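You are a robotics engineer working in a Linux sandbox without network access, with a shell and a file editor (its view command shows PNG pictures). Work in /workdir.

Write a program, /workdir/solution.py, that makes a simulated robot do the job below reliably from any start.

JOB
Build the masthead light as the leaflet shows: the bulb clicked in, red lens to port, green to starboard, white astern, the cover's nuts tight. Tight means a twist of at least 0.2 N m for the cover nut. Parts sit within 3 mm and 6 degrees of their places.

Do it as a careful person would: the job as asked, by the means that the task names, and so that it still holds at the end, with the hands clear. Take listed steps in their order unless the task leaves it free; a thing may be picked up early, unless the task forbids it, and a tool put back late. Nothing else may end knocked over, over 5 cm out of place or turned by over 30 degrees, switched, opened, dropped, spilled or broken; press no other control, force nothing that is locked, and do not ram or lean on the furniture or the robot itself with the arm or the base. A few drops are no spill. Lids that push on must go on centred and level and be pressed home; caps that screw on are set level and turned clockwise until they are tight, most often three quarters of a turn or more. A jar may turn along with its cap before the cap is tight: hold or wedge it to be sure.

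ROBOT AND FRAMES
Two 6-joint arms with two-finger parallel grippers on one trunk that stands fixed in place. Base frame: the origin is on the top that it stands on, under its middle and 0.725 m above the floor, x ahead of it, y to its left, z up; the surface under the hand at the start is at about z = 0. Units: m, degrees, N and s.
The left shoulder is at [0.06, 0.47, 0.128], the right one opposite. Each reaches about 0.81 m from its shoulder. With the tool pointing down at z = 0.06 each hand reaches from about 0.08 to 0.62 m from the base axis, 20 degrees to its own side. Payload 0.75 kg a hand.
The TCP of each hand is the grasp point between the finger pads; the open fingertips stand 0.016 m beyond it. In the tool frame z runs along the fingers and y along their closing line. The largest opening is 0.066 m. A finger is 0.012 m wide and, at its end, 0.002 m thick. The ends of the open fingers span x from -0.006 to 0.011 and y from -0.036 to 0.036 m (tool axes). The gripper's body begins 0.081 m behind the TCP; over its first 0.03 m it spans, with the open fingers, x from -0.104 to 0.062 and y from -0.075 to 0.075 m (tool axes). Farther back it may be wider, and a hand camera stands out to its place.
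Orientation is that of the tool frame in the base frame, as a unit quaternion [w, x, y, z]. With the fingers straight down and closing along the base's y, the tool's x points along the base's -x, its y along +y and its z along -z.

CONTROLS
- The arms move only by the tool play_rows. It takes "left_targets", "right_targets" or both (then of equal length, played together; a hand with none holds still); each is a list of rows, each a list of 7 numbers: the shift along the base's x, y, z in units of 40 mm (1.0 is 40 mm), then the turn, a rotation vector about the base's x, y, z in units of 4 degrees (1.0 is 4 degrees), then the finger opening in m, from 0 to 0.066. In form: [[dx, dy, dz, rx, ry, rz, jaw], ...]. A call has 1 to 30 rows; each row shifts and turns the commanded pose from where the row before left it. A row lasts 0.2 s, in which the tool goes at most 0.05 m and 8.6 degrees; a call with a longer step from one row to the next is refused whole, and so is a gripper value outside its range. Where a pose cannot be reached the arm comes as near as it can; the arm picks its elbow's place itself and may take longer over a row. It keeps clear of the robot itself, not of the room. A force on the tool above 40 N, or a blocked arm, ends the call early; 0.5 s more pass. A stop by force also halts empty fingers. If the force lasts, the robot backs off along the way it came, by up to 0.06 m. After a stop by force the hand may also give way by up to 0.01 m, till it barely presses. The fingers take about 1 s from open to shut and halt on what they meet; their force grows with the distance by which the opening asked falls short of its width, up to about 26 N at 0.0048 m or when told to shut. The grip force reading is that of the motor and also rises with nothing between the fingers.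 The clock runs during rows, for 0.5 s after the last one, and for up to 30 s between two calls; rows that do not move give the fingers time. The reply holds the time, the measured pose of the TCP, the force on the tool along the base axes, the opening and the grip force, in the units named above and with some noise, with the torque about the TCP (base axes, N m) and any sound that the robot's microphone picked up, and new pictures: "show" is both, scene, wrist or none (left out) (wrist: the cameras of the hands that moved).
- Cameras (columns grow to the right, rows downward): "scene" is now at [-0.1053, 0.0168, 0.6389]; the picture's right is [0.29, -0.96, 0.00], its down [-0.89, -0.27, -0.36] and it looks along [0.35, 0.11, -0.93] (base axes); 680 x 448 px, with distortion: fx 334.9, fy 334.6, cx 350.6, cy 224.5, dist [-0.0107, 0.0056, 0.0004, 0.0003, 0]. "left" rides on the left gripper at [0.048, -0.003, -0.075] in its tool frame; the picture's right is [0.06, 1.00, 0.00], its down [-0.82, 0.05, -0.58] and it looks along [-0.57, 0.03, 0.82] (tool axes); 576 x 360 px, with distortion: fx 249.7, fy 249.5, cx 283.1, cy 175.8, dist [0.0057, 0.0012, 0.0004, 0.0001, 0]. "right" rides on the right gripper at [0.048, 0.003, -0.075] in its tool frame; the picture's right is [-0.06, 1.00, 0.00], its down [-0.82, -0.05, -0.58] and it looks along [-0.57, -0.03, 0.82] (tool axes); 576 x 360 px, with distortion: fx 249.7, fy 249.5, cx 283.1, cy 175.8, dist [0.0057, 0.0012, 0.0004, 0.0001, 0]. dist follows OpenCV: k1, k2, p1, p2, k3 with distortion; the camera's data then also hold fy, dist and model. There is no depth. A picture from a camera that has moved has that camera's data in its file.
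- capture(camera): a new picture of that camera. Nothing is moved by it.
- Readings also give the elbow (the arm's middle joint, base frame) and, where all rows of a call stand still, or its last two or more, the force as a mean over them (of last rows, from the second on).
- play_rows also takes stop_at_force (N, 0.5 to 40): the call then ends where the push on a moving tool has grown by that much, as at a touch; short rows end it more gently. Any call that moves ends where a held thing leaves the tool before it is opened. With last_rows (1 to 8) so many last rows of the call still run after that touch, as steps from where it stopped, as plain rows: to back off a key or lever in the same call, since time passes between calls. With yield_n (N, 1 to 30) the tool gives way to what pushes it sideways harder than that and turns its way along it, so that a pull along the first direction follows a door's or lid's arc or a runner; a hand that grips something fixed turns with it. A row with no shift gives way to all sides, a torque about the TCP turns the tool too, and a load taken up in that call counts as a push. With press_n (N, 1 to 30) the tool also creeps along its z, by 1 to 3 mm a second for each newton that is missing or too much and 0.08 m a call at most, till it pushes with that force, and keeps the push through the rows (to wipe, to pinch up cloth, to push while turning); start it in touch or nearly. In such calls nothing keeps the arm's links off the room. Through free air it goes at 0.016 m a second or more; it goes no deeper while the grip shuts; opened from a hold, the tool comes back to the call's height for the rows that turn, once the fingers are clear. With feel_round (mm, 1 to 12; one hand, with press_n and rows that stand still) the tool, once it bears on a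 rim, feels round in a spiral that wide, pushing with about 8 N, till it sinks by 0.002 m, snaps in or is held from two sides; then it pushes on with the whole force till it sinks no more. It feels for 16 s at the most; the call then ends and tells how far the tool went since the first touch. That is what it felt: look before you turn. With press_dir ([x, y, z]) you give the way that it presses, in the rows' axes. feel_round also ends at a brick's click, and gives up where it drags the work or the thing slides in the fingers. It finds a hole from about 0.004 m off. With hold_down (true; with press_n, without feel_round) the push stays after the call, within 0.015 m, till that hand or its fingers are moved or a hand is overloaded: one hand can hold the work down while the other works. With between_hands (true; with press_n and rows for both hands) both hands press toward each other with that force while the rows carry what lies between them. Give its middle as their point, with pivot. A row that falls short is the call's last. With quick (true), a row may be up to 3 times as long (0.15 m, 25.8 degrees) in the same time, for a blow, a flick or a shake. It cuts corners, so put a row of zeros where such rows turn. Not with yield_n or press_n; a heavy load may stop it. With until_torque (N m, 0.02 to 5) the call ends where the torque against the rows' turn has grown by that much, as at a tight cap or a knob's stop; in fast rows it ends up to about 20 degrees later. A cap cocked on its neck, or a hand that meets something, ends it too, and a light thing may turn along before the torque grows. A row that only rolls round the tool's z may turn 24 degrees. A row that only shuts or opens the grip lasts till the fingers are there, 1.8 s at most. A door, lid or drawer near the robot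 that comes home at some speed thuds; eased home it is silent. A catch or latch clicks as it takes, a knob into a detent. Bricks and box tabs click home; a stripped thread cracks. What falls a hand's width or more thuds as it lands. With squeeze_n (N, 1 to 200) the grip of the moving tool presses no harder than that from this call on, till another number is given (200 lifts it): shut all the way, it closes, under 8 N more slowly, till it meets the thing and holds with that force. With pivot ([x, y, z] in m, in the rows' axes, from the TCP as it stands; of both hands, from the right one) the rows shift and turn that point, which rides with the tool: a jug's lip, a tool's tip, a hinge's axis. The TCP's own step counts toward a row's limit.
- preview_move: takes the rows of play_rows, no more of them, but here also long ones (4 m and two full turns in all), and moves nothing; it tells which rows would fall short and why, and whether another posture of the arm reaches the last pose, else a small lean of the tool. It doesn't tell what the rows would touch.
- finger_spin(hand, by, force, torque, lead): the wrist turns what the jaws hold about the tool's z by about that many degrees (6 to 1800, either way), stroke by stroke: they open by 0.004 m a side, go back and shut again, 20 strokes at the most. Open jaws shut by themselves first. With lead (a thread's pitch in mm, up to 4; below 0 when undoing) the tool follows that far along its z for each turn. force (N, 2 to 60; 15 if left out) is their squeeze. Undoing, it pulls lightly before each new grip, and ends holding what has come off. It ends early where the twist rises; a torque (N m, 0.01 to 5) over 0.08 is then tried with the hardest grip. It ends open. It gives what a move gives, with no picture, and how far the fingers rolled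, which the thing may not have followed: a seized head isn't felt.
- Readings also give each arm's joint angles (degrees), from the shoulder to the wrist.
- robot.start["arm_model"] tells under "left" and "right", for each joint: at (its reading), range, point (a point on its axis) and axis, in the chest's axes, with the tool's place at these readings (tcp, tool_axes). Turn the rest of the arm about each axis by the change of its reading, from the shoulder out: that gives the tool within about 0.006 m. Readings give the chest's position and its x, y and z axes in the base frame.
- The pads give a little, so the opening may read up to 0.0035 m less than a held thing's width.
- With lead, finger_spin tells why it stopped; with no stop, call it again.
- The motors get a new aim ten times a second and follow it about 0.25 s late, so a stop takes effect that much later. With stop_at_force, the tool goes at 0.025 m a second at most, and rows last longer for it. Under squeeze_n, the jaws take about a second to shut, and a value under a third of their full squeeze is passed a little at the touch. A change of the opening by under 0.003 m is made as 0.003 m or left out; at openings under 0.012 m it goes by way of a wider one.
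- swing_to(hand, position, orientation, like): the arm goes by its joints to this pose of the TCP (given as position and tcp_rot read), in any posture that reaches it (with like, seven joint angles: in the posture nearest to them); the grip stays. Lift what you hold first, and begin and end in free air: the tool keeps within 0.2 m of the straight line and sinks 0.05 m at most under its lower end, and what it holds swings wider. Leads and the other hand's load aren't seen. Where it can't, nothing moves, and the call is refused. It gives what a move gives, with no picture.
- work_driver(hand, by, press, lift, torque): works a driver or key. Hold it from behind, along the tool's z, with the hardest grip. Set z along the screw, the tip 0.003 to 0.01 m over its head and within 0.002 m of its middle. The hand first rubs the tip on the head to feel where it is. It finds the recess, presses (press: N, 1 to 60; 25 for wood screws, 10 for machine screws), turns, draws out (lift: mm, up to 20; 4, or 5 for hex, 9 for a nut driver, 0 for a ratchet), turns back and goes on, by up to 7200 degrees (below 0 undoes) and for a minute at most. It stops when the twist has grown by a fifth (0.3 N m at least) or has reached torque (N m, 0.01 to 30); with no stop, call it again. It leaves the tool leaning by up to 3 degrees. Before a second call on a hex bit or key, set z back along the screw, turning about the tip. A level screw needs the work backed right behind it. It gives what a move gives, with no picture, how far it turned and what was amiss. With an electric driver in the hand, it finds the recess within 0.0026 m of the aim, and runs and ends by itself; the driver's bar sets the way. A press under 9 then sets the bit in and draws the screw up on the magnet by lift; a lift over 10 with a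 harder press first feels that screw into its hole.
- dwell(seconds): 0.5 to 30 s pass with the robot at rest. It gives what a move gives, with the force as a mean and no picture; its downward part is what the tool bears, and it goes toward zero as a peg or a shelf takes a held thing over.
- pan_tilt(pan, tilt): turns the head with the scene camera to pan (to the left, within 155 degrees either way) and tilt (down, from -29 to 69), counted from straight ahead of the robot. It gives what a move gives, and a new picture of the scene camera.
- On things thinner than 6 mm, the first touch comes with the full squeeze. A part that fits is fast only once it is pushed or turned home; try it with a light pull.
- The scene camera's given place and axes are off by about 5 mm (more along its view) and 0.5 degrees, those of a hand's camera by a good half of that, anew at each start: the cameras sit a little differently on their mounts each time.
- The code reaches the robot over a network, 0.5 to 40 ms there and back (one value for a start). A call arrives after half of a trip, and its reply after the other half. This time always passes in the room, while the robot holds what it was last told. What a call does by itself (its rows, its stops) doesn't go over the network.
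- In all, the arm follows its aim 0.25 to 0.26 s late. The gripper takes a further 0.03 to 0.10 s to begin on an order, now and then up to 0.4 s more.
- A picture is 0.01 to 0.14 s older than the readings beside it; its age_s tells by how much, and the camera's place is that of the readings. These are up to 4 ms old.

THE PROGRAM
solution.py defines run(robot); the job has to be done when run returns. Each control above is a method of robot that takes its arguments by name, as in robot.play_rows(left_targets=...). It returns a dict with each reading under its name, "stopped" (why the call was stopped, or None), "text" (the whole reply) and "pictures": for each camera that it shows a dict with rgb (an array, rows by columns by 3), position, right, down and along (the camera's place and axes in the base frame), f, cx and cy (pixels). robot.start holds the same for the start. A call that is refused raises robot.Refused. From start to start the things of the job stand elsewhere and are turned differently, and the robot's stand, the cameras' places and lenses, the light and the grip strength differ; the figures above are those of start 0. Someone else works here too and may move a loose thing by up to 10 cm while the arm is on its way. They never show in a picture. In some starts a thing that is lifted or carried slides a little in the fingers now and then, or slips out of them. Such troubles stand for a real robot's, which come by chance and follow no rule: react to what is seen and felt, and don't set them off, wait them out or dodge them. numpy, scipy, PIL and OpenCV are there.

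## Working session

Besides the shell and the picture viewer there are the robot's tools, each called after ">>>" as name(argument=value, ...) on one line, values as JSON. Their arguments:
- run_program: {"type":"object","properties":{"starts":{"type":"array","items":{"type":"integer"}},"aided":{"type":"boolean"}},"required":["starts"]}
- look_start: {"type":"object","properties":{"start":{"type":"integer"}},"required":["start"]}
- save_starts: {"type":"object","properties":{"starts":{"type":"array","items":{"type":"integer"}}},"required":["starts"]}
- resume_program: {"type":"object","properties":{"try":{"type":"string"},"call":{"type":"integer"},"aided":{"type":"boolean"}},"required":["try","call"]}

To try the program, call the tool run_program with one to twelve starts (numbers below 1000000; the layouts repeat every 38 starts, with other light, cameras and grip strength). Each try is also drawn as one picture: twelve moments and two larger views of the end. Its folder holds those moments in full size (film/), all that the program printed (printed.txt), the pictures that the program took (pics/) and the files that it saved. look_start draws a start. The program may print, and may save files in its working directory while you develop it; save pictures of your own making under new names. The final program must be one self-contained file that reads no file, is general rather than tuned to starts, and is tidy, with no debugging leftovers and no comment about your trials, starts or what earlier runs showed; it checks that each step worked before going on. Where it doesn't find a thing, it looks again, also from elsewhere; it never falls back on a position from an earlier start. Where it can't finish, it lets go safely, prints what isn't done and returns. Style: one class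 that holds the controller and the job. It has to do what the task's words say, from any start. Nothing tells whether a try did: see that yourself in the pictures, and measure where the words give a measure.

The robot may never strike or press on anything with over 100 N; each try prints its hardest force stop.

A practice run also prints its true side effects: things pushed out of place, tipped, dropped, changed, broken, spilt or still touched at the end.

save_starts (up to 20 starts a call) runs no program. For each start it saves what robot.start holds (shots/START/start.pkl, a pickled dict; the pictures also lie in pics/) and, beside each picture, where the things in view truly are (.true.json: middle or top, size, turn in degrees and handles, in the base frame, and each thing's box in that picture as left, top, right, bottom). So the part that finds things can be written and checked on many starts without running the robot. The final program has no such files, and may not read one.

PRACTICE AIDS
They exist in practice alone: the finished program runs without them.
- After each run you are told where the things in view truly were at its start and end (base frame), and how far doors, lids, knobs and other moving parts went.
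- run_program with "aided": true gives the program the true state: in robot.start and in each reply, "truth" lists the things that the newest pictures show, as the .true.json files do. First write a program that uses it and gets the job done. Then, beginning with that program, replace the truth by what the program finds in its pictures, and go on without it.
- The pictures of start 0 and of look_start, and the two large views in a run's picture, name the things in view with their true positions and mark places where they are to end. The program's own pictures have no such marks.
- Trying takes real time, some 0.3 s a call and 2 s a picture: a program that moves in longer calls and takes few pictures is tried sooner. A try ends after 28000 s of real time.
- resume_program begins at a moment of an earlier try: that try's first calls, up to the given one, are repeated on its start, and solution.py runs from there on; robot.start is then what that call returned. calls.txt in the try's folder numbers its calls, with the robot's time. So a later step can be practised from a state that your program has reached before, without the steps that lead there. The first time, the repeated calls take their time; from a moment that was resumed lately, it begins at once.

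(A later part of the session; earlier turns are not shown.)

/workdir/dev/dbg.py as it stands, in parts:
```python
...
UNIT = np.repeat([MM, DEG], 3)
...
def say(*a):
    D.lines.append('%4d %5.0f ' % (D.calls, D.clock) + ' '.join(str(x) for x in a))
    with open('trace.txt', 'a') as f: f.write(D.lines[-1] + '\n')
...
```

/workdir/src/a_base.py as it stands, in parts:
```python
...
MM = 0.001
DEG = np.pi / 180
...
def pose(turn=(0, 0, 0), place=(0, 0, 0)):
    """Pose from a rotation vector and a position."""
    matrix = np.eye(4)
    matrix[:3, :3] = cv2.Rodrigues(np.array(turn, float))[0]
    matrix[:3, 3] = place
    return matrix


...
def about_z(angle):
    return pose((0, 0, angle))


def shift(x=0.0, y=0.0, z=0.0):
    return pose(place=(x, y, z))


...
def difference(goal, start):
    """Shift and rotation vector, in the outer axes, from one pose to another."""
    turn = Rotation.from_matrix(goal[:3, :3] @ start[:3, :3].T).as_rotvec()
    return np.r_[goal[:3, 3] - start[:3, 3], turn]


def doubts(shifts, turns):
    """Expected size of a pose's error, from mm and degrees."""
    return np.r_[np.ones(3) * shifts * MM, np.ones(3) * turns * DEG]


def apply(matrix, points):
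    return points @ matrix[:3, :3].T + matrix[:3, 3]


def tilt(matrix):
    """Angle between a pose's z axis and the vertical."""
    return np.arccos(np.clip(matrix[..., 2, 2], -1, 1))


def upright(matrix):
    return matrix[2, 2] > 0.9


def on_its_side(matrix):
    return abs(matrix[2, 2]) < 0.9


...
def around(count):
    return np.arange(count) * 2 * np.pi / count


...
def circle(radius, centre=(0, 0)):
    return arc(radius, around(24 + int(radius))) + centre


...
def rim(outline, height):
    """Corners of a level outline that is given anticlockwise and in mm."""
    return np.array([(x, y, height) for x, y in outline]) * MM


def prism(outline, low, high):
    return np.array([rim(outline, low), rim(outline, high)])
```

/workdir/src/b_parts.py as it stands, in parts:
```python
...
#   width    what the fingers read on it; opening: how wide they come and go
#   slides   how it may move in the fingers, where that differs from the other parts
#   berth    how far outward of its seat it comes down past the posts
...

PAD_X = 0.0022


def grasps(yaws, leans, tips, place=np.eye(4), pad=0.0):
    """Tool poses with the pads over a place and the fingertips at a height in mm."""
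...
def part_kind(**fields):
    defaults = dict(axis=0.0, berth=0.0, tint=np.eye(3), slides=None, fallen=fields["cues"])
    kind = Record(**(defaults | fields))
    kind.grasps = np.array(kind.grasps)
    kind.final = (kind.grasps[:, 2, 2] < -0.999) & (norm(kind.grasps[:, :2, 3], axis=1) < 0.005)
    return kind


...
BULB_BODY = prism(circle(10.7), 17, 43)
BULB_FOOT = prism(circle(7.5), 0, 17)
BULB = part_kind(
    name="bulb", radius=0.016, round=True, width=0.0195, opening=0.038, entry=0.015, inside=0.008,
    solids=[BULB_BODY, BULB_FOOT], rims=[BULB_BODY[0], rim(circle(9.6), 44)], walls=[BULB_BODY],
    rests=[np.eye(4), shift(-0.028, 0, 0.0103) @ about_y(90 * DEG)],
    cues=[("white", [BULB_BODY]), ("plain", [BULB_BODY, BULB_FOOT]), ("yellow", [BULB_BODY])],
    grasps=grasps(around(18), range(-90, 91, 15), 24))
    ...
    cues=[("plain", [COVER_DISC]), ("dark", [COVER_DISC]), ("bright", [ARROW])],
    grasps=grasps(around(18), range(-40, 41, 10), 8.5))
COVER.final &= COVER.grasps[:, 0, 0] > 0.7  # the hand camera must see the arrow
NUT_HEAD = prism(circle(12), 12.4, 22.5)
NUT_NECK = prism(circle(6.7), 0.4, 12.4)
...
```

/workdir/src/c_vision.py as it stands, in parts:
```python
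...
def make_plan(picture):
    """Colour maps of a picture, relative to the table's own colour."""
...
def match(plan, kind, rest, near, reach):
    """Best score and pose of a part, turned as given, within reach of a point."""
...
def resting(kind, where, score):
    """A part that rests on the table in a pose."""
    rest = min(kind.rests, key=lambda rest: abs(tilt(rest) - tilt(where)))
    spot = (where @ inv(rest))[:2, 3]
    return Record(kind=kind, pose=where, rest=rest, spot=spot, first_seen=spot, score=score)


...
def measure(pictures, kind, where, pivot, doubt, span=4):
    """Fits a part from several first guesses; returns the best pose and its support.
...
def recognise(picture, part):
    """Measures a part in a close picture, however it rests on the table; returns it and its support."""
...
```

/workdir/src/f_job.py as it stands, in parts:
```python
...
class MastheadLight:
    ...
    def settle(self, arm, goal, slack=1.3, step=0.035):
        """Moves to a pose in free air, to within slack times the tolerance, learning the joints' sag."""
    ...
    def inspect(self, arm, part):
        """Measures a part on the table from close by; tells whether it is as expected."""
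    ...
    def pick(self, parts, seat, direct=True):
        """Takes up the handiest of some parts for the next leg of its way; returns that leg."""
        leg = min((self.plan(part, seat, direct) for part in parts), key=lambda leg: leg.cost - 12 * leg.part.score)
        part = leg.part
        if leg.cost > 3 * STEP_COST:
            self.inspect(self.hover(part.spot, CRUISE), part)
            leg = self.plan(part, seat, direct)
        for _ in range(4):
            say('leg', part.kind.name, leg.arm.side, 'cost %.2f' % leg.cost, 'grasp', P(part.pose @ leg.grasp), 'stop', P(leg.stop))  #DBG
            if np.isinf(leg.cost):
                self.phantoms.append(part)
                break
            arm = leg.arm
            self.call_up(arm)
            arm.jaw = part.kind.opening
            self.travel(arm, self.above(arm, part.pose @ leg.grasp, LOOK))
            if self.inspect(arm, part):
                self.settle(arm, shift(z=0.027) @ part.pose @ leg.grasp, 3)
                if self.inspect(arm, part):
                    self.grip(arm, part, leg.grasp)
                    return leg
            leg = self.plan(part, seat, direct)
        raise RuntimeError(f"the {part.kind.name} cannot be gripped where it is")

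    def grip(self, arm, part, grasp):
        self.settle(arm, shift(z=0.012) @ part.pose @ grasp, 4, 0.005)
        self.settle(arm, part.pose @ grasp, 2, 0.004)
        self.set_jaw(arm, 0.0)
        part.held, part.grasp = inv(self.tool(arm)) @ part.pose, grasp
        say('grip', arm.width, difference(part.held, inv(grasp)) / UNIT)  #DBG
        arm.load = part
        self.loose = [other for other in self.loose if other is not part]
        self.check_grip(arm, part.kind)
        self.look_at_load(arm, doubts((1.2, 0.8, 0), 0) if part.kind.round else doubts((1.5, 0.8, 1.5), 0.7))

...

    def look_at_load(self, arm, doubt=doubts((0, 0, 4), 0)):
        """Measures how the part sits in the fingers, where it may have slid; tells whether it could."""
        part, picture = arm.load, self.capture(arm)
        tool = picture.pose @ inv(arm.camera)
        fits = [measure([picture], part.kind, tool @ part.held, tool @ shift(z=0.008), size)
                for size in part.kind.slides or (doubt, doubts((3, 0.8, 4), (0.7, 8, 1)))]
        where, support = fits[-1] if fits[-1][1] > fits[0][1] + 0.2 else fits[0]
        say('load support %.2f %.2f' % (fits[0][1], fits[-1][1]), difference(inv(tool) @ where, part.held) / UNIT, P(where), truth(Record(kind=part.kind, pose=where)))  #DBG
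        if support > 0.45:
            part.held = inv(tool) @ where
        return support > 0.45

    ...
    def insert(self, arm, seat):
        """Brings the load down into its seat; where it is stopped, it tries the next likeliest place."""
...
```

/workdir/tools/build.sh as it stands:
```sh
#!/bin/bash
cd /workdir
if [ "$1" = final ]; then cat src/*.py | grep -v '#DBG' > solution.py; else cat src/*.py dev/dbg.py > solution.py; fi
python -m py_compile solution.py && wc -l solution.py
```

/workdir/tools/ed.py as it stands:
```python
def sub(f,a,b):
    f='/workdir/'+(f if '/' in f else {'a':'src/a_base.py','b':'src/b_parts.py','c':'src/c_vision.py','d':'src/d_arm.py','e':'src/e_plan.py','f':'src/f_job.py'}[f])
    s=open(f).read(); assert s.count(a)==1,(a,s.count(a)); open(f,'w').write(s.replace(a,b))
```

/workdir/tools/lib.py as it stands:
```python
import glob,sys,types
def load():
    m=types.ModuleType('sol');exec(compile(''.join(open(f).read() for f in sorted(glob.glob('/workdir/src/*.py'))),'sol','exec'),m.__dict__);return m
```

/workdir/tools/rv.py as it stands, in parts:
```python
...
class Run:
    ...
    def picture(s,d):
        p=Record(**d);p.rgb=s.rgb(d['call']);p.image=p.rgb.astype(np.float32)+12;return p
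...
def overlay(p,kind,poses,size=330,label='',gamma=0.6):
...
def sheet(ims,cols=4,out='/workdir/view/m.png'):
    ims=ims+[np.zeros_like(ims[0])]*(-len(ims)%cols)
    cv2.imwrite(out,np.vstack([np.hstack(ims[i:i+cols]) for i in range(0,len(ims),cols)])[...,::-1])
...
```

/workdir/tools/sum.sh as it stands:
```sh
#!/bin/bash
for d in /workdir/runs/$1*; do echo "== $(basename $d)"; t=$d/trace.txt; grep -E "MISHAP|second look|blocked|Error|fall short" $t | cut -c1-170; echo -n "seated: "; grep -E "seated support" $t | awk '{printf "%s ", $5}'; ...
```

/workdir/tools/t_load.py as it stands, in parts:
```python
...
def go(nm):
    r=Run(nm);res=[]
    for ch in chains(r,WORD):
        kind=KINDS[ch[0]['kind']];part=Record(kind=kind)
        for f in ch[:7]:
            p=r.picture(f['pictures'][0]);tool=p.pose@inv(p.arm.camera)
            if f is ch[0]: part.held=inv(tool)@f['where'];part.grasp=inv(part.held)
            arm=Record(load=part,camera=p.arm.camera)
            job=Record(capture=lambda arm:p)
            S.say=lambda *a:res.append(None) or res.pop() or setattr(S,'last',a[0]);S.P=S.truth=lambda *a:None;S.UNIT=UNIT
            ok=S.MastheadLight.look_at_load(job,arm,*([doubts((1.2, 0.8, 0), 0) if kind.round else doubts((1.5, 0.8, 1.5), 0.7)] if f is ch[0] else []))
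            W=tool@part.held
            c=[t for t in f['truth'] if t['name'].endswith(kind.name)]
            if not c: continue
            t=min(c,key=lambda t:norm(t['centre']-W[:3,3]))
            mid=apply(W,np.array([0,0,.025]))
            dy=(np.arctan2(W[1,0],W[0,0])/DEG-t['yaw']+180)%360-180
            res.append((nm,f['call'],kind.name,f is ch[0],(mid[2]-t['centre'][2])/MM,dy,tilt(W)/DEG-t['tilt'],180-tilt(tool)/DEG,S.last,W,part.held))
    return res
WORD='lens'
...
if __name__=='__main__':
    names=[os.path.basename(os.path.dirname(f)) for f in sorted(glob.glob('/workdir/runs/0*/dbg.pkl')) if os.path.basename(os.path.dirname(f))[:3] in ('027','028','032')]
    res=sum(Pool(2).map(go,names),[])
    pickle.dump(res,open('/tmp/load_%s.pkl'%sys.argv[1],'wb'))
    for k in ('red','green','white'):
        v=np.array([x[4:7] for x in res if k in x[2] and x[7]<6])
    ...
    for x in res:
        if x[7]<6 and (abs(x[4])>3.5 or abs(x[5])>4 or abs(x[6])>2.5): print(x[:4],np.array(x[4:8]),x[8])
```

```bash
cd /workdir; tools/sum.sh 034 | grep -v "fall short" | grep -v "cannot be gripped"; grep -vE " settle | lower | cal |^    | pull |stock (cover|red|green|white|nut)" runs/034_start74/trace.txt | cut -c1-250 | awk '{k=$3 $4 $5 $6; if (k!=p) print; p=k}' | head -24; echo; grep -E " leg |inspect bulb" runs/027_start36/trace.txt | head -8 | cut -c1-200
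```

```text
== 034_start44
 110   150 second look 0.51 0.65 [-0.25 -2.01  2.84 -2.6   0.05  1.04]
 480   634 MISHAP the nut is not where it was seen []
seated: 0.65 0.73 0.88 0.65 0.83 0.91 0.93 0.94  tight: 2 2 2 2 2 2  entries: 12  legs: 13  min inspect: 0.02 nut 0.59 bulb 
== 034_start45
seated: 0.51 0.70 0.81 0.60 0.90 0.92 0.85 0.92  tight: 2 2 2 2 2 2  entries: 19  legs: 13  min inspect: 0.51 cover 0.56 white lens 
== 034_start55
 535   744 MISHAP stopped in row 4 (left hand): the held thing left the tool; the commanded pose is now the measured one []
 553   770 second look 0.17 0.21 [ 3.77 -1.85  7.29  0.62 -2.32 -0.52]
seated: 0.64 0.68 0.84 0.62 0.89 0.89 0.27 0.90 0.93  tight: 2 2 2 2 2 2  entries: 8  legs: 12  min inspect: 0.64 bulb 0.67 white lens 
== 034_start56
 290   413 MISHAP the cover is not where it was seen []
seated: 0.55 0.64 0.79 0.58 0.86 0.87 0.90 0.93  tight: 2 2 2 2 2 2  entries: 8  legs: 10  min inspect: 0.17 cover 0.60 white lens 
== 034_start57
seated: 0.62 0.70 0.80 0.66 0.88 0.90 0.91 0.94  tight: 2 2 2 2 2 2  entries: 8  legs: 10  min inspect: 0.46 white lens 0.46 white lens 
== 034_start73
 388   531 MISHAP the nut is not where it was seen [('cover nut', [0.204, 0.043, 0.012], -82.0, 90)]
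seated: 0.63 0.73 0.85 0.72 0.74 0.94 0.88 0.91  tight: 2 2 2 2 2 2  entries: 8  legs: 12  min inspect: 0.12 nut 0.60 nut 
== 034_start74
seated:  tight:  entries: 0  legs: 0  min inspect: 0.80 bulb 0.80 bulb 
== 034_start75
 108   155 second look 0.46 0.60 [-0.62  0.64  2.48  0.76  0.51  0.91]
 314   461 MISHAP the cover has slid in the fingers []
 586   845 MISHAP stopped in row 4 (left hand): the held thing left the tool; the commanded pose is now the measured one []
 606   874 second look 0.28 0.32 [ 0.27  4.23  3.35 -1.79  0.91  0.34]
seated: 0.49 0.69 0.82 0.61 0.89 0.88 0.35 0.82 0.92  tight: 2 2 2 2 2 2  entries: 8  legs: 13  min inspect: 0.56 red lens 0.57 cover 
  48    58 light 0.9737816810916798 (376.2 56.0 -1.0 y0.1 t0.0)
  52    77 stock bulb [(0.8, 90, [394.0, 190.0])]
  56    91 inspect bulb score 0.81 support 0.92 (393.8 159.8 10.3 y90.2 t90.0) T [396, 176, 10] y0.0 t90 foot -0.002
  57    91 leg bulb left cost 6.23 grasp (393.7 189.8 19.3 y-89.8 t180.0) stop (204.2 214.0 10.3 y-150.0 t90.0)
  61   105 inspect bulb score 0.68 support 0.82 (394.2 219.0 10.3 y-90.2 t90.0) T [396, 176, 10] y0.0 t90 foot -0.002
  62   105 leg bulb left cost 6.24 grasp (394.1 189.0 19.3 y-90.2 t180.0) stop (204.2 214.0 10.3 y-150.0 t90.0)
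  68   116 inspect bulb score 0.69 support 0.83 (394.1 219.0 10.3 y-89.9 t90.0) T [396, 176, 10] y0.0 t90 foot -0.002
  72   125 inspect bulb score 0.62 support 0.89 (394.5 158.8 10.3 y90.4 t90.0) T [396, 176, 10] y0.0 t90 foot -0.002
  73   125 leg bulb left cost 6.23 grasp (394.4 188.8 19.3 y-89.6 t180.0) stop (204.2 214.0 10.3 y-150.0 t90.0)
  79   136 inspect bulb score 0.68 support 0.83 (394.2 219.0 10.3 y-90.2 t90.0) T [396, 176, 10] y0.0 t90 foot -0.002
  80   136 leg bulb left cost 6.24 grasp (394.1 189.0 19.3 y-90.2 t180.0) stop (204.2 214.0 10.3 y-150.0 t90.0)
  86   148 inspect bulb score 0.69 support 0.83 (394.1 219.0 10.3 y-90.1 t90.0) T [396, 176, 10] y0.0 t90 foot -0.002
  89   156 inspect bulb score 0.61 support 0.92 (394.2 158.3 10.3 y90.4 t90.0) T [396, 176, 10] y0.0 t90 foot -0.002
  90   156 MISHAP the bulb cannot be gripped where it is [('led bulb', [0.396, 0.176, 0.01], 0.0, 90)]
  95   169 stock bulb [(0.8, 90, [394.0, 190.0])]
  99   184 inspect bulb score 0.81 support 0.88 (393.9 159.8 10.3 y90.4 t90.0) T [396, 176, 10] y0.0 t90 foot -0.002
 100   184 leg bulb left cost 6.23 grasp (393.7 189.8 19.3 y-89.6 t180.0) stop (204.2 214.0 10.3 y-150.0 t90.0)
 104   199 inspect bulb score 0.69 support 0.84 (394.3 219.1 10.3 y-89.9 t90.0) T [396, 176, 10] y0.0 t90 foot -0.002
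 105   199 leg bulb left cost 6.24 grasp (394.4 189.1 19.3 y-89.9 t180.0) stop (204.2 214.0 10.3 y-150.0 t90.0)
 111   212 inspect bulb score 0.69 support 0.85 (394.1 219.3 10.3 y-89.8 t90.0) T [396, 176, 10] y0.0 t90 foot -0.002
 114   221 inspect bulb score 0.63 support 0.86 (394.5 158.9 10.3 y90.4 t90.0) T [396, 176, 10] y0.0 t90 foot -0.002
 115   221 leg bulb left cost 6.23 grasp (394.3 188.9 19.3 y-89.6 t180.0) stop (204.2 214.0 10.3 y-150.0 t90.0)
 121   234 inspect bulb score 0.69 support 0.80 (393.9 219.0 10.3 y-89.9 t90.0) T [396, 176, 10] y0.0 t90 foot -0.002
 122   234 leg bulb left cost 6.24 grasp (394.0 189.0 19.3 y-89.9 t180.0) stop (204.2 214.0 10.3 y-150.0 t90.0)

  55    91 inspect bulb score 0.79 support 0.86 rest 1 (400.6 156.2 10.3 y90.7 t90.0) T [396, 176, 10] y0.0 t90 foot -0.002
  56    91 leg bulb left cost 6.19 grasp (400.2 186.2 19.3 y-89.3 t180.0) stop (204.2 214.0 10.3 y-150.0 t90.0)
  60   100 inspect bulb score 0.67 support 0.73 rest 1 (400.2 157.4 10.3 y90.9 t90.0) T [396, 176, 10] y0.0 t90 foot -0.002
  62   103 inspect bulb score 0.62 support 0.70 rest 1 (399.3 157.3 10.3 y90.7 t90.0) T [396, 176, 10] y0.0 t90 foot -0.002
  88   143 leg bulb left cost 0.01 grasp (174.0 194.0 40.0 y120.0 t180.0) stop None
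  92   158 inspect bulb score 0.71 support 0.70 rest 1 (204.6 213.3 10.3 y-150.1 t90.0) T [182, 200, 10] y120.0 t90 foot -0.002
  93   158 leg bulb left cost 3.85 grasp (170.3 193.6 16.7 y29.9 t135.0) stop (180.0 200.0 0.0 y60.0 t0.0)
  99   169 inspect bulb score 0.70 support 0.75 rest 1 (206.1 214.3 10.3 y-150.1 t90.0) T [182, 200, 10] y120.0 t90 foot -0.002
```

```bash
cd /workdir && cat > /tmp/v.py <<'E'
import sys;sys.path.insert(0,'/workdir/tools')
from rv import *
ims=[]
r=Run('034_start74')
for call in (56,61,72):
    fs=[f for f in r.fits if f['call']==call and on_its_side(f['result'][0])]
    p=r.picture(fs[0]['pictures'][0]);plan=make_plan(p)
    for sg in (1,-1):
        f=max([f for f in fs if sg*f['result'][0][1,2]>0.5],key=lambda f:f['result'][1])
        W=f['result'][0];rest=W.copy();rest[:2,3]-=resting(BULB,W,0).spot
        sc=match(plan,BULB,rest,resting(BULB,W,0).spot,0.002)[0]
        ims.append(overlay(p,BULB,[W],size=400,label='%d %.2f match %.2f'%(call,f['result'][1],sc),gamma=0.9))
sheet(ims[::2]+ims[1::2],3)
E
python /tmp/v.py
```

```text
(no output)
```

View /workdir/view/m.png

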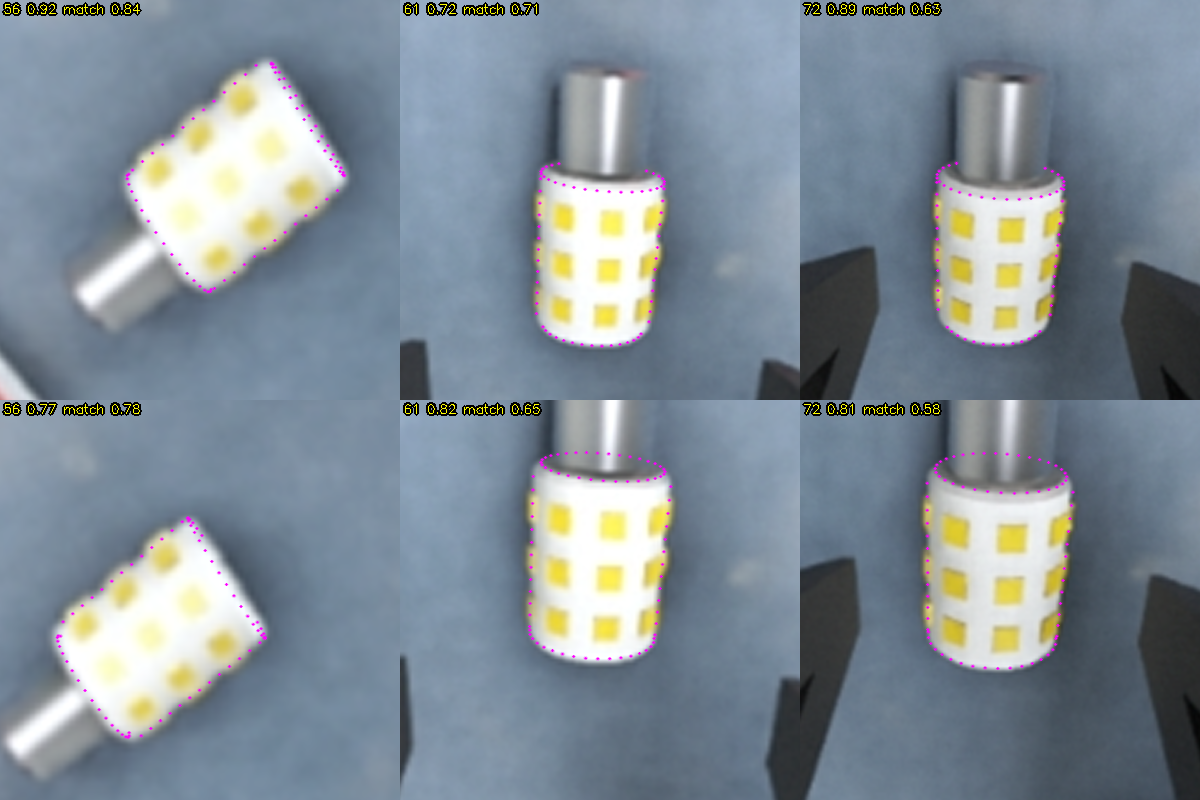

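```bash
cd /workdir && python - <<'E'
import sys;sys.path.insert(0,'tools')
from ed import sub
sub('b',"""def part_kind(**fields):
    defaults = dict(axis=0.0, berth=0.0, tint=np.eye(3), slides=None, fallen=fields["cues"])
    kind = Record(**(defaults | fields))
""","""def part_kind(axis=0.0, berth=0.0, tint=np.eye(3), slides=None, fallen=(), **fields):
    kind = Record(axis=axis, berth=berth, tint=tint, slides=slides, **fields)
    kind.fallen = Record(**{**vars(kind), **dict(fallen)})
""")
sub('b',"""    fallen=[("plain", [NUT_HEAD, NUT_NECK]), ("shiny", [prism(circle(13), 0, 25)])],""","""    fallen=dict(cues=[("plain", [NUT_HEAD, NUT_NECK]), ("shiny", [prism(circle(13), 0, 25)])]),""")
sub('b',"""    grasps=grasps(around(18), range(-90, 91, 15), 24))""","""    fallen=dict(rims=[BULB_FOOT[0], BULB_BODY[0], rim(circle(9.6), 44)], walls=[BULB_BODY, BULB_FOOT]),
    grasps=grasps(around(18), range(-90, 91, 15), 24))""")
sub('b',"#   fallen   the same, when it doesn't stand upright\n","")
sub('b',"#   rests    poses","#   fallen   what differs in these when it doesn't stand upright\n#   rests    poses")
sub('c',"for colour, solids in kind.cues if upright(rest) else kind.fallen:","for colour, solids in (kind if upright(rest) else kind.fallen).cues:")
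sub('c',"""                fits.append((*measure([picture], kind, pivot @ about_z(yaw) @ inv(pivot) @ guess.pose, pivot,
                                      doubts((3, 3, 0), (0, 0, 7 * lying))), guess.score))""","""                where = pivot @ about_z(yaw) @ inv(pivot) @ guess.pose
                fits.append((*measure([picture], kind.fallen if lying else kind, where, pivot,
                                      doubts((3, 3, 0), (0, 0, 7 * lying))), guess.score))""")
E
cat > /tmp/t.py <<'E'
import sys;sys.path.insert(0,'/workdir/tools')
from rv import *
for d in sorted(glob.glob('/workdir/runs/0*/dbg.pkl')):
    nm=d.split('/')[3];r=Run(nm)
    calls=sorted({f['call'] for f in r.fits if f['kind']=='bulb' and f['pictures'][0].get('width',0)>.03 and any(t['name']=='led bulb' and t['tilt']>45 for t in f['truth'])})
    for call in calls[:6]:
        f=[f for f in r.fits if f['call']==call][-1];p=r.picture(f['pictures'][0])
        seen,s=recognise(p,resting(BULB,f['result'][0],.5));pv=shift(*apply(seen.pose,np.array([0,0,.03]))[:2])
        fl=measure([p],BULB.fallen,pv@about_z(np.pi)@inv(pv)@seen.pose,pv,doubts((3,3,0),(0,0,7)))
        t=[t for t in f['truth'] if t['name']=='led bulb'][0]
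        print(nm,call,'%.2f flipped %.2f'%(s,fl[1]),'tilt %.0f dir %.0f'%(tilt(seen.pose)/DEG,np.arctan2(seen.pose[1,2],seen.pose[0,2])/DEG),t['yaw'],apply(seen.pose,np.array([0,0,.022]))/MM,t['centre'])
E
python /tmp/t.py; grep -vE " settle | lower | cal |^    | pull |stock " runs/034_start57/trace.txt | awk '$1>200 && $1<330' | cut -c1-200 | grep -E "white|MISH"; grep -vE " settle | cal |^    | pull |stock " runs/034_start75/trace.txt | awk '$1>280 && $1<345' | cut -c1-200
```

```text
025_start36 54 0.81 flipped 0.49 tilt 90 dir 89 0.0 [399.7  178.47  10.3 ] [0.396, 0.176, 0.01]
025_start36 58 0.71 flipped 0.54 tilt 90 dir 90 0.0 [399.25 179.67  10.3 ] [0.396, 0.176, 0.01]
025_start36 60 0.60 flipped 0.52 tilt 90 dir 91 0.0 [398.93 180.19  10.3 ] [0.396, 0.176, 0.01]
025_start36 90 0.73 flipped 0.48 tilt 90 dir -151 119.0 [187.02 202.73  10.3 ] [0.183, 0.2, 0.01]
025_start36 96 0.76 flipped 0.43 tilt 90 dir -151 119.0 [188.02 203.73  10.3 ] [0.183, 0.2, 0.01]
025_start36 99 0.69 flipped 0.40 tilt 90 dir -151 119.0 [188.24 203.87  10.3 ] [0.183, 0.2, 0.01]
025_start9 55 0.67 flipped 0.49 tilt 90 dir 104 14.0 [350.77 231.07  10.3 ] [0.353, 0.231, 0.01]
025_start9 57 0.72 flipped 0.50 tilt 90 dir 104 14.0 [350.86 230.91  10.3 ] [0.353, 0.231, 0.01]
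027_start36 55 0.85 flipped 0.49 tilt 90 dir 90 0.0 [400.2  178.39  10.3 ] [0.396, 0.176, 0.01]
027_start36 60 0.72 flipped 0.51 tilt 90 dir 91 0.0 [399.83 179.6   10.3 ] [0.396, 0.176, 0.01]
027_start36 62 0.60 flipped 0.50 tilt 90 dir 91 0.0 [399.12 179.98  10.3 ] [0.396, 0.176, 0.01]
027_start36 92 0.73 flipped 0.44 tilt 90 dir -149 120.0 [185.42 202.36  10.3 ] [0.182, 0.2, 0.01]
027_start36 99 0.75 flipped 0.42 tilt 90 dir -150 120.0 [186.83 203.37  10.3 ] [0.182, 0.2, 0.01]
027_start36 101 0.67 flipped 0.40 tilt 90 dir -150 120.0 [186.92 203.85  10.3 ] [0.182, 0.2, 0.01]
028_start9 57 0.71 flipped 0.51 tilt 90 dir 104 14.0 [350.46 231.72  10.3 ] [0.353, 0.231, 0.01]
028_start9 60 0.64 flipped 0.49 tilt 90 dir 104 14.0 [350.42 231.54  10.3 ] [0.353, 0.231, 0.01]
034_start74 56 0.82 flipped 0.47 tilt 90 dir 89 0.0 [393.5  181.96  10.3 ] [0.396, 0.176, 0.01]
034_start74 61 0.62 flipped 0.59 tilt 90 dir 90 0.0 [394.13 181.14  10.3 ] [0.396, 0.176, 0.01]
034_start74 68 0.66 flipped 0.60 tilt 90 dir 90 0.0 [394.14 181.15  10.3 ] [0.396, 0.176, 0.01]
034_start74 72 0.75 flipped 0.60 tilt 90 dir 90 0.0 [394.34 180.81  10.3 ] [0.396, 0.176, 0.01]
034_start74 79 0.68 flipped 0.59 tilt 90 dir 90 0.0 [394.17 181.13  10.3 ] [0.396, 0.176, 0.01]
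034_start74 86 0.68 flipped 0.59 tilt 90 dir 90 0.0 [394.09 181.16  10.3 ] [0.396, 0.176, 0.01]
 228   309 leg white lens left cost 0.14 grasp (203.8 224.4 44.0 y-10.0 t180.0) stop None
 233   328 inspect white lens score 0.74 support 0.55 (192.2 224.2 0.0 y100.0 t0.0) T [203, 207, 25] y77.0 t0 foot 0.0
 234   328 leg white lens left cost 0.13 grasp (190.0 223.8 44.0 y10.0 t180.0) stop None
 240   335 inspect white lens score 0.72 support 0.46 (207.8 223.8 0.0 y78.2 t0.0) T [203, 207, 25] y77.0 t0 foot 0.0
 241   335 leg white lens left cost 0.14 grasp (205.7 224.3 44.0 y-11.8 t180.0) stop None
 247   343 inspect white lens score 0.73 support 0.57 (193.3 224.2 0.0 y98.4 t0.0) T [203, 207, 25] y77.0 t0 foot 0.0
 248   343 leg white lens left cost 0.13 grasp (191.1 223.9 44.0 y8.4 t180.0) stop None
 254   351 inspect white lens score 0.72 support 0.46 (207.9 224.0 0.0 y77.8 t0.0) T [203, 207, 25] y77.0 t0 foot 0.0
 255   351 MISHAP the white lens cannot be gripped where it is []
 261   362 leg white lens left cost 0.14 grasp (203.8 224.4 44.0 y-10.0 t180.0) stop None
 266   379 inspect white lens score 0.74 support 0.55 (208.0 223.8 0.0 y78.6 t0.0) T [203, 207, 25] y77.0 t0 foot 0.0
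 269   383 inspect white lens score 0.65 support 0.63 (207.8 223.8 0.0 y78.3 t0.0) T [203, 207, 25] y77.0 t0 foot 0.0
 289   420 seated support 0.61 [-0.47 -1.62  0.    0.    0.    1.13] T [346, 98, 75] y-180.0 t0 foot 0.05
 295   428 leg cover left cost 0.12 grasp (156.0 78.0 24.5 y106.0 t180.0) stop None
 299   439 inspect cover score 0.88 support 0.65 (155.0 78.7 0.0 y124.1 t0.0) T [152, 77, 10] y34.0 t0 foot 0.0
 304   444 inspect cover score 0.81 support 0.57 (153.4 77.0 0.0 y120.0 t0.0) T [152, 77, 10] y34.0 t0 foot 0.0
 308   451 grip 0.0228 [ 0.67  0.39 -0.12 -0.1   0.17 -0.32]
 309   451 load support 0.91 0.91 [ 1.27 -0.4  -2.29  0.57  0.06 -3.25] (153.2 78.8 2.2 y123.2 t0.6) T [151, 77, 10] y34.0 t0 foot 0.0
 314   461 load support 0.69 0.90 [-0.03 -0.03  3.05 -0.34  0.43 -8.98] (382.3 100.9 163.4 y9.0 t0.2) T [379, 100, 171] y-81.0 t0 foot 0.161
 314   461 MISHAP the cover has slid in the fingers []
 318   470 load support 0.91 0.91 [-0.    0.    0.02  0.    0.    0.  ] (338.3 338.0 64.5 y-179.9 t0.3) T [337, 337, 73] y90.0 t1 foot 0.062
 321   474   lower [0.96 0.15 7.78 0.3  0.05 0.23] want 5.0 [1.2, 0.3, 3.2] 
 322   475   lower [ 1.5  -0.54  5.62  0.11  0.2  -0.34] want 2.0 [-5.4, 3.4, 9.9] 
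 322   475   bears [ 1.5  -0.54  5.62] want 2.0 [-5.4, 3.4, 9.9] T [338, 337, 10] y91.0 t0 foot 0.0
 332   485 leg cover left cost 0.13 grasp (340.0 342.0 24.5 y170.0 t180.0) stop None
 336   494 inspect cover score 0.87 support 0.85 (339.7 338.0 0.0 y-179.7 t0.0) T [338, 337, 10] y91.0 t0 foot 0.0
 339   498 inspect cover score 0.80 support 0.70 (339.3 338.3 0.0 y-179.5 t0.0) T [338, 337, 10] y91.0 t0 foot 0.0
 343   504 grip 0.0228 [ 0.52  0.69  0.33  0.07  0.28 -0.19]
 344   504 load support 0.93 0.93 [ 0.36 -0.75 -1.52  0.57  0.28  0.61] (338.5 337.8 1.4 y180.0 t0.5) T [338, 337, 10] y91.0 t0 foot 0.0
```

```bash
cd /workdir && python - <<'E'
import sys;sys.path.insert(0,'tools')
from ed import sub
sub('f',"""        for _ in range(4):
            say('leg',""","""        for last in (False, False, False, True):  # where looks keep disagreeing, the newest one holds
            say('leg',""")
sub('f',"""            if self.inspect(arm, part):
                self.settle(arm, shift(z=0.027) @ part.pose @ leg.grasp, 3)
                if self.inspect(arm, part):""","""            if last or self.inspect(arm, part):
                self.settle(arm, shift(z=0.027) @ part.pose @ leg.grasp, 3)
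                if last or self.inspect(arm, part):""")
sub('tools/t_load.py',"np.array([0,0,.025])","np.array([0,0,dict(lens=.025,cover=.0095,nut=.0115,bulb=.022)[WORD]])")
sub('tools/t_load.py',"for k in ('red','green','white'):","for k in ('red','green','white') if WORD=='lens' else [WORD]:")
sub('tools/t_load.py',"-t['yaw']+180)%360-180","-t['yaw']+180-90*(WORD=='cover'))%360-180;dy*=not kind.round")
sub('tools/t_load.py',"('027','028','032')","('032','033','034')")
sub('tools/t_load.py',"abs(x[4])>3.5 or abs(x[5])>4 or abs(x[6])>2.5","abs(x[4])>3 or abs(x[5])>3 or abs(x[6])>4")
E
export OMP_NUM_THREADS=1; for w in cover nut bulb; do python tools/t_load.py $w "WORD='$w'"; done
```

```text
cover 144 mean [ 0.57 -0.26  0.03] sd [0.78 0.76 0.41] max [2.74 3.85 0.91] n(|dz|>3) 0 support [0.69 0.77 0.88 0.82 0.86 0.91]
('034_start45', 424, 'cover', False) [ 1.05 -3.64  0.17  0.2 ] load support 0.73 0.89
('034_start45', 433, 'cover', False) [ 1.   -3.72  0.2   0.15] load support 0.76 0.89
('034_start45', 440, 'cover', False) [ 0.4  -3.85  0.12  0.22] load support 0.73 0.89
('034_start45', 447, 'cover', False) [ 1.14 -3.69  0.22  0.43] load support 0.76 0.91
nut 263 mean [-0.08  0.   -0.11] sd [0.71 0.   0.76] max [2.54 0.   3.89] n(|dz|>3) 0 support [0.62 0.69 0.78 0.75 0.78 0.83]
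bulb 77 mean [ 0.09  0.   -0.08] sd [0.49 0.   0.42] max [1.53 0.   0.94] n(|dz|>3) 0 support [0.63 0.71 0.83 0.73 0.78 0.87]
```

```bash
cd /workdir && cat >> tools/t_load.py <<'E'
    ch=np.array([difference(b[10],a[10])/UNIT for a,b in zip(res,res[1:]) if not b[3] and not a[3]]);print('change p50',np.percentile(abs(ch),50,axis=0),'p90',np.percentile(abs(ch),90,axis=0))
E
export OMP_NUM_THREADS=1; python tools/t_load.py c "WORD='cover';COVER.slides=[doubts((1,0.5,2),0.3),doubts((3,.8,4),(.7,8,1))]"; grep -E "entry|bears|load|seated" runs/034_start45/trace.txt | awk '$1>400 && $1<520' | cut -c1-170 | head -24
```

```text
cover 144 mean [ 0.59 -0.18  0.02] sd [0.78 0.54 0.39] max [2.82 1.29 0.94] n(|dz|>3) 0 support [0.82 0.85 0.91 0.82 0.86 0.91]
change p50 [0.05 0.05 0.04 0.07 0.09 0.17] p90 [0.21 0.1  0.11 0.21 0.24 0.89]
 402   564 load support 0.91 0.90 [ 0.94 -0.68 -1.73  0.02 -0.23 -1.29] (143.7 -86.1 1.5 y90.4 t0.2) T [143, -82, 10] y1.0 t0 foot 0.0
 407   572 load support 0.88 0.91 [ 0.    0.    0.05 -0.    0.    0.  ] (332.8 95.3 165.9 y-0.7 t0.2) T [330, 100, 175] y-90.0 t0 foot 0.165
 409   575 load support 0.87 0.90 [ 0. -0.  0. -0. -0. -0.] (332.8 95.2 122.4 y-0.4 t0.2) T [330, 100, 131] y-90.0 t0 foot 0.122
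 419   585   entry [0. 0.] T [329, 101, 127] y-87.0 t0 foot 0.117
 422   588   bears [ 0.94 -1.27 15.43] want 9.5 [0.6, -1.0, 11.1] T [330, 100, 125] y-87.0 t0 foot 0.115
 424   588 load support 0.73 0.89 [-0.   -0.    0.17  0.    0.   -0.  ] (332.7 95.4 116.5 y-0.6 t0.2) T [330, 100, 125] y-87.0 t0 foot 0.116
 428   593   entry [0. 0.] T [329, 101, 128] y-87.0 t0 foot 0.119
 431   596   bears [ 0.54 -0.67 15.25] want 9.5 [0.0, -1.4, 9.9] T [330, 100, 125] y-87.0 t0 foot 0.115
 433   597 load support 0.76 0.89 [ 0. -0. -0.  0. -0.  0.] (332.0 95.7 118.5 y-0.7 t0.2) T [329, 101, 127] y-87.0 t0 foot 0.118
 435   599   entry [0. 0.] T [329, 101, 128] y-87.0 t0 foot 0.119
 438   602   bears [ 0.64 -1.76 15.17] want 9.5 [2.2, -2.4, 14.0] T [330, 99, 125] y-87.0 t0 foot 0.115
 440   603 load support 0.73 0.89 [ 0.    0.   -0.03  0.   -0.   -0.  ] (332.6 94.3 117.9 y-0.9 t0.1) T [330, 99, 127] y-87.0 t0 foot 0.117
 442   606   entry [0. 0.] T [329, 100, 128] y-86.0 t0 foot 0.118
 445   609   bears [ 0.33 -1.17 15.44] want 9.5 [3.5, -4.5, 11.4] T [330, 100, 125] y-86.0 t0 foot 0.116
 447   610 load support 0.76 0.91 [ 0.    0.   -0.01  0.    0.   -0.  ] (331.2 96.1 118.6 y-0.7 t0.2) T [328, 101, 127] y-87.0 t0 foot 0.117
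 457   620   entry [0.  0.3] T [329, 101, 128] y-86.0 t0 foot 0.119
 461   623   bears [ 0.35 -1.25 15.07] want 6.5 [2.8, -3.6, 14.1] T [330, 100, 125] y-86.0 t1 foot 0.115
 463   624 load support 0.75 0.89 [ 0.   -0.   -0.07 -0.   -0.    0.  ] (332.0 94.9 120.1 y-0.7 t0.3) T [329, 100, 129] y-86.0 t0 foot 0.119
 470   632   entry [-0.3  0.3] T [329, 101, 129] y-86.0 t0 foot 0.119
 474   635   bears [ 1.15 -1.16 15.04] want 6.5 [-1.0, 0.4, 14.7] T [330, 100, 125] y-86.0 t1 foot 0.114
 476   636 load support 0.71 0.88 [ 0.    0.    0.01 -0.    0.   -0.  ] (333.0 94.2 120.2 y-0.6 t0.5) T [330, 99, 129] y-86.0 t1 foot 0.119
 482   643   entry [-0.3  0.3] T [329, 101, 128] y-86.0 t0 foot 0.119
 486   647   bears [ 0.95 -1.65 15.04] want 6.5 [2.3, -2.5, 13.0] T [330, 99, 125] y-86.0 t1 foot 0.115
 488   648 load support 0.73 0.90 [ 0.    0.    0.01  0.   -0.    0.  ] (332.4 95.1 118.3 y-0.9 t0.1) T [329, 100, 127] y-86.0 t0 foot 0.117
```

```bash
cd /workdir && export OMP_NUM_THREADS=1; python tools/t_load.py c "WORD='nut';NUT.slides=[doubts((1,0.5,2),0),doubts((3,.8,4),(.7,8,1))]"; python tools/t_load.py c "WORD='bulb';BULB.slides=[doubts((1,0.5,2),0),doubts((3,.8,4),(.7,8,1))]"; for d in runs/03[34]*; do echo -n "$(basename $d): "; grep -E " entry | leg " $d/trace.txt | awk '$3=="leg"{k=$4} $3=="entry"{c[k]++} END{for(i in c) printf "%s %d, ", i, c[i]; print ""}'; done
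```

```text
nut 263 mean [ 0.24  0.   -0.09] sd [0.83 0.   0.62] max [2.61 0.   3.89] n(|dz|>3) 0 support [0.7  0.74 0.82 0.74 0.78 0.83]
change p50 [0.14 0.03 0.22 0.   0.   0.  ] p90 [0.26 0.07 0.43 0.   0.   0.  ]
bulb 77 mean [ 0.46  0.   -0.08] sd [0.84 0.   0.42] max [2.43 0.   0.94] n(|dz|>3) 0 support [0.66 0.76 0.86 0.73 0.78 0.87]
change p50 [0.13 0.03 0.3  0.   0.   0.  ] p90 [0.31 0.08 0.58 0.   0.   0.  ]
033_start63: nut 3, red 1, white 1, bulb 1, cover 1, green 1, 
033_start64: nut 3, red 1, white 1, bulb 1, cover 1, green 1, 
033_start65: nut 3, red 1, white 1, bulb 1, cover 1, green 1, 
033_start67: nut 3, red 1, white 1, bulb 2, cover 1, green 1, 
033_start68: nut 3, red 1, white 1, bulb 3, cover 3, green 1, 
033_start69: nut 3, red 1, white 1, bulb 1, cover 3, green 1, 
033_start70: nut 3, red 1, white 1, bulb 2, cover 1, green 1, 
033_start71: nut 3, red 1, white 1, bulb 2, cover 1, green 1, 
034_start44: nut 3, red 1, white 1, bulb 2, cover 4, green 1, 
034_start45: nut 3, red 1, white 1, bulb 1, cover 12, green 1, 
034_start55: nut 3, red 1, white 1, bulb 1, cover 1, green 1, 
034_start56: nut 3, red 1, white 1, bulb 1, cover 1, green 1, 
034_start57: nut 3, red 1, white 1, bulb 1, cover 1, green 1, 
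034_start73: nut 3, red 1, white 1, bulb 1, cover 1, green 1, 
034_start74: 
034_start75: nut 3, red 1, white 1, bulb 1, cover 1, green 1, 
```

```bash
cd /workdir && python - <<'E'
import sys;sys.path.insert(0,'tools')
from ed import sub
sub('b',"PAD_X = 0.0022\n","PAD_X = 0.0022\nSAG_IN_GRIP = doubts((0, 0, 4), 0)\nSWING_IN_GRIP = doubts((3, 0.8, 4), (0.7, 8, 1))\n")
sub('b',"slides=None, fallen=()","slides=(SAG_IN_GRIP, SWING_IN_GRIP), fallen=()")
sub('b',"    grasps=grasps(around(18), range(-40, 41, 10), 8.5))","    slides=[doubts((1, 0.5, 2), 0.3), SWING_IN_GRIP], grasps=grasps(around(18), range(-40, 41, 10), 8.5))")
sub('b',"how it may move in the fingers, where that differs from the other parts","ways in which it may move in the fingers, the likelier first")
sub('f',"""        self.look_at_load(arm, doubts((1.2, 0.8, 0), 0) if part.kind.round else doubts((1.5, 0.8, 1.5), 0.7))""",
"""        self.look_at_load(arm, [doubts((1.2, 0.8, 0), 0), SWING_IN_GRIP] if part.kind.round else None)""")
sub('f',"def look_at_load(self, arm, doubt=doubts((0, 0, 4), 0)):","def look_at_load(self, arm, slides=None):")
sub('f',"""tool @ shift(z=0.008), size)
                for size in part.kind.slides or (doubt, doubts((3, 0.8, 4), (0.7, 8, 1)))]""","""tool @ shift(z=0.008), doubt)
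                for doubt in slides or part.kind.slides]""")
sub('tools/t_load.py',"*([doubts((1.2, 0.8, 0), 0) if kind.round else doubts((1.5, 0.8, 1.5), 0.7)] if f is ch[0] else [])","[doubts((1.2, 0.8, 0), 0), SWING_IN_GRIP] if kind.round and f is ch[0] else None")
E
grep -vE " settle | cal |^    | pull " runs/034_start73/trace.txt | awk '$1>370 && $1<470' | cut -c1-200 | grep -v lower; python - <<'E'
import pickle
d=pickle.load(open('runs/034_start73/dbg.pkl','rb'))
for i in range(378,392):
    a,k,r=d['log'][i];print(i+1,a,r.get('clock'),r.get('left_position'),[(t['centre'],t['tilt']) for t in r.get('truth',[]) if 'nut' in t['name'] and t['centre'][0]<.3])
E
```

```text
 372   509 seated support 0.74 [-0.31 -0.42  0.    0.    0.    0.69] T [328, 50, 110] y-90.0 t0 foot 0.101
 377   518 stock nut [(0.89, 0, [128.0, 36.0]), (0.88, 0, [194.0, -20.0]), (0.78, 0, [416.0, -198.0]), (0.5, 90, [484.0, -152.0])]
 380   518 leg nut left cost 0.03 grasp (128.0 36.0 23.0 y100.0 t180.0) stop None
 385   528 inspect nut score 0.93 support 0.80 (127.6 35.4 0.0 y0.0 t0.0) T [127, 35, 12] y-65.0 t0 foot 0.0
 388   531 inspect nut score 0.29 support 0.12 (117.6 6.5 12.0 y179.9 t90.0) T [194, -19, 12] y-19.0 t0 foot 0.0
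 388   531 MISHAP the nut is not where it was seen [('cover nut', [0.204, 0.043, 0.012], -82.0, 90)]
 394   542 stock nut [(0.88, 0, [194.0, -20.0]), (0.78, 0, [416.0, -198.0]), (0.6, 66, [208.0, 42.0]), (0.49, 66, [484.0, -158.0])]
 397   542 leg nut left cost 0.13 grasp (194.0 -20.0 23.0 y-100.0 t180.0) stop None
 401   552 inspect nut score 0.91 support 0.87 (194.3 -20.0 0.0 y0.0 t0.0) T [194, -19, 12] y-19.0 t0 foot 0.0
 406   557 inspect nut score 0.91 support 0.79 (194.1 -19.9 0.0 y0.0 t0.0) T [194, -19, 12] y-19.0 t0 foot 0.0
 410   563 grip 0.0235 [ 1.09  0.05  0.25 -0.02  0.14 -0.15]
 411   563 load support 0.78 0.82 [ 0.95  0.33  0.   -0.   -0.    0.  ] (193.4 -19.7 -0.1 y0.0 t0.1) T [193, -19, 12] y-19.0 t0 foot 0.0
 416   570 load support 0.85 0.89 [-0.   -0.    0.05 -0.   -0.   -0.  ] (373.8 51.0 163.4 y16.7 t0.1) T [373, 53, 175] y-2.0 t0 foot 0.164
 419   573 load support 0.83 0.89 [-0.    0.   -0.08  0.    0.    0.  ] (371.1 48.7 122.0 y16.5 t0.1) T [370, 51, 134] y-3.0 t0 foot 0.122
 425   579   entry [0. 0.] T [370, 51, 131] y-2.0 t0 foot 0.12
 430   584   bears [-0.13 -1.51  5.52] want -2.5 [5.0, -7.7, 9.7] T [371, 50, 124] y-3.0 t0 foot 0.112
379 preview_move None None [([0.127, 0.035, 0.012], 0), ([0.194, -0.019, 0.012], 0)]
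380 preview_move None None [([0.127, 0.035, 0.012], 0), ([0.194, -0.019, 0.012], 0)]
381 play_rows 524.5 [0.1618, 0.0326, 0.1838] [([0.127, 0.035, 0.012], 0), ([0.194, -0.019, 0.012], 0)]
382 play_rows 525.4 [0.1288, 0.0292, 0.1857] [([0.127, 0.035, 0.012], 0), ([0.194, -0.019, 0.012], 0)]
383 swing_to 526.2 [0.1289, 0.0289, 0.1856] [([0.127, 0.035, 0.012], 0), ([0.194, -0.019, 0.012], 0)]
384 play_rows 527.5 [0.1296, 0.0282, 0.087] [([0.127, 0.035, 0.012], 0), ([0.194, -0.019, 0.012], 0)]
385 capture None None [([0.127, 0.035, 0.012], 0), ([0.194, -0.019, 0.012], 0)]
386 play_rows 529.6 [0.1289, 0.0292, 0.0466] [([0.204, 0.043, 0.012], 90), ([0.194, -0.019, 0.012], 0)]
387 play_rows 530.6 [0.1271, 0.0322, 0.0447] [([0.204, 0.043, 0.012], 90), ([0.194, -0.019, 0.012], 0)]
388 capture None None [([0.204, 0.043, 0.012], 90), ([0.194, -0.019, 0.012], 0)]
389 play_rows 535.7 [0.1266, 0.0342, 0.0664] [([0.204, 0.043, 0.012], 90), ([0.194, -0.019, 0.012], 0)]
390 play_rows 537.2 [0.126, 0.0326, 0.181] [([0.204, 0.043, 0.012], 90), ([0.194, -0.019, 0.012], 0)]
391 play_rows 538.1 [0.1621, 0.0351, 0.1782] [([0.204, 0.043, 0.012], 90), ([0.194, -0.019, 0.012], 0)]
392 play_rows 541.7 [0.2902, 0.4742, 0.2795] [([0.204, 0.043, 0.012], 90), ([0.194, -0.019, 0.012], 0)]
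```

```bash
cd /workdir && tools/build.sh
```

```text
1488 solution.py
```

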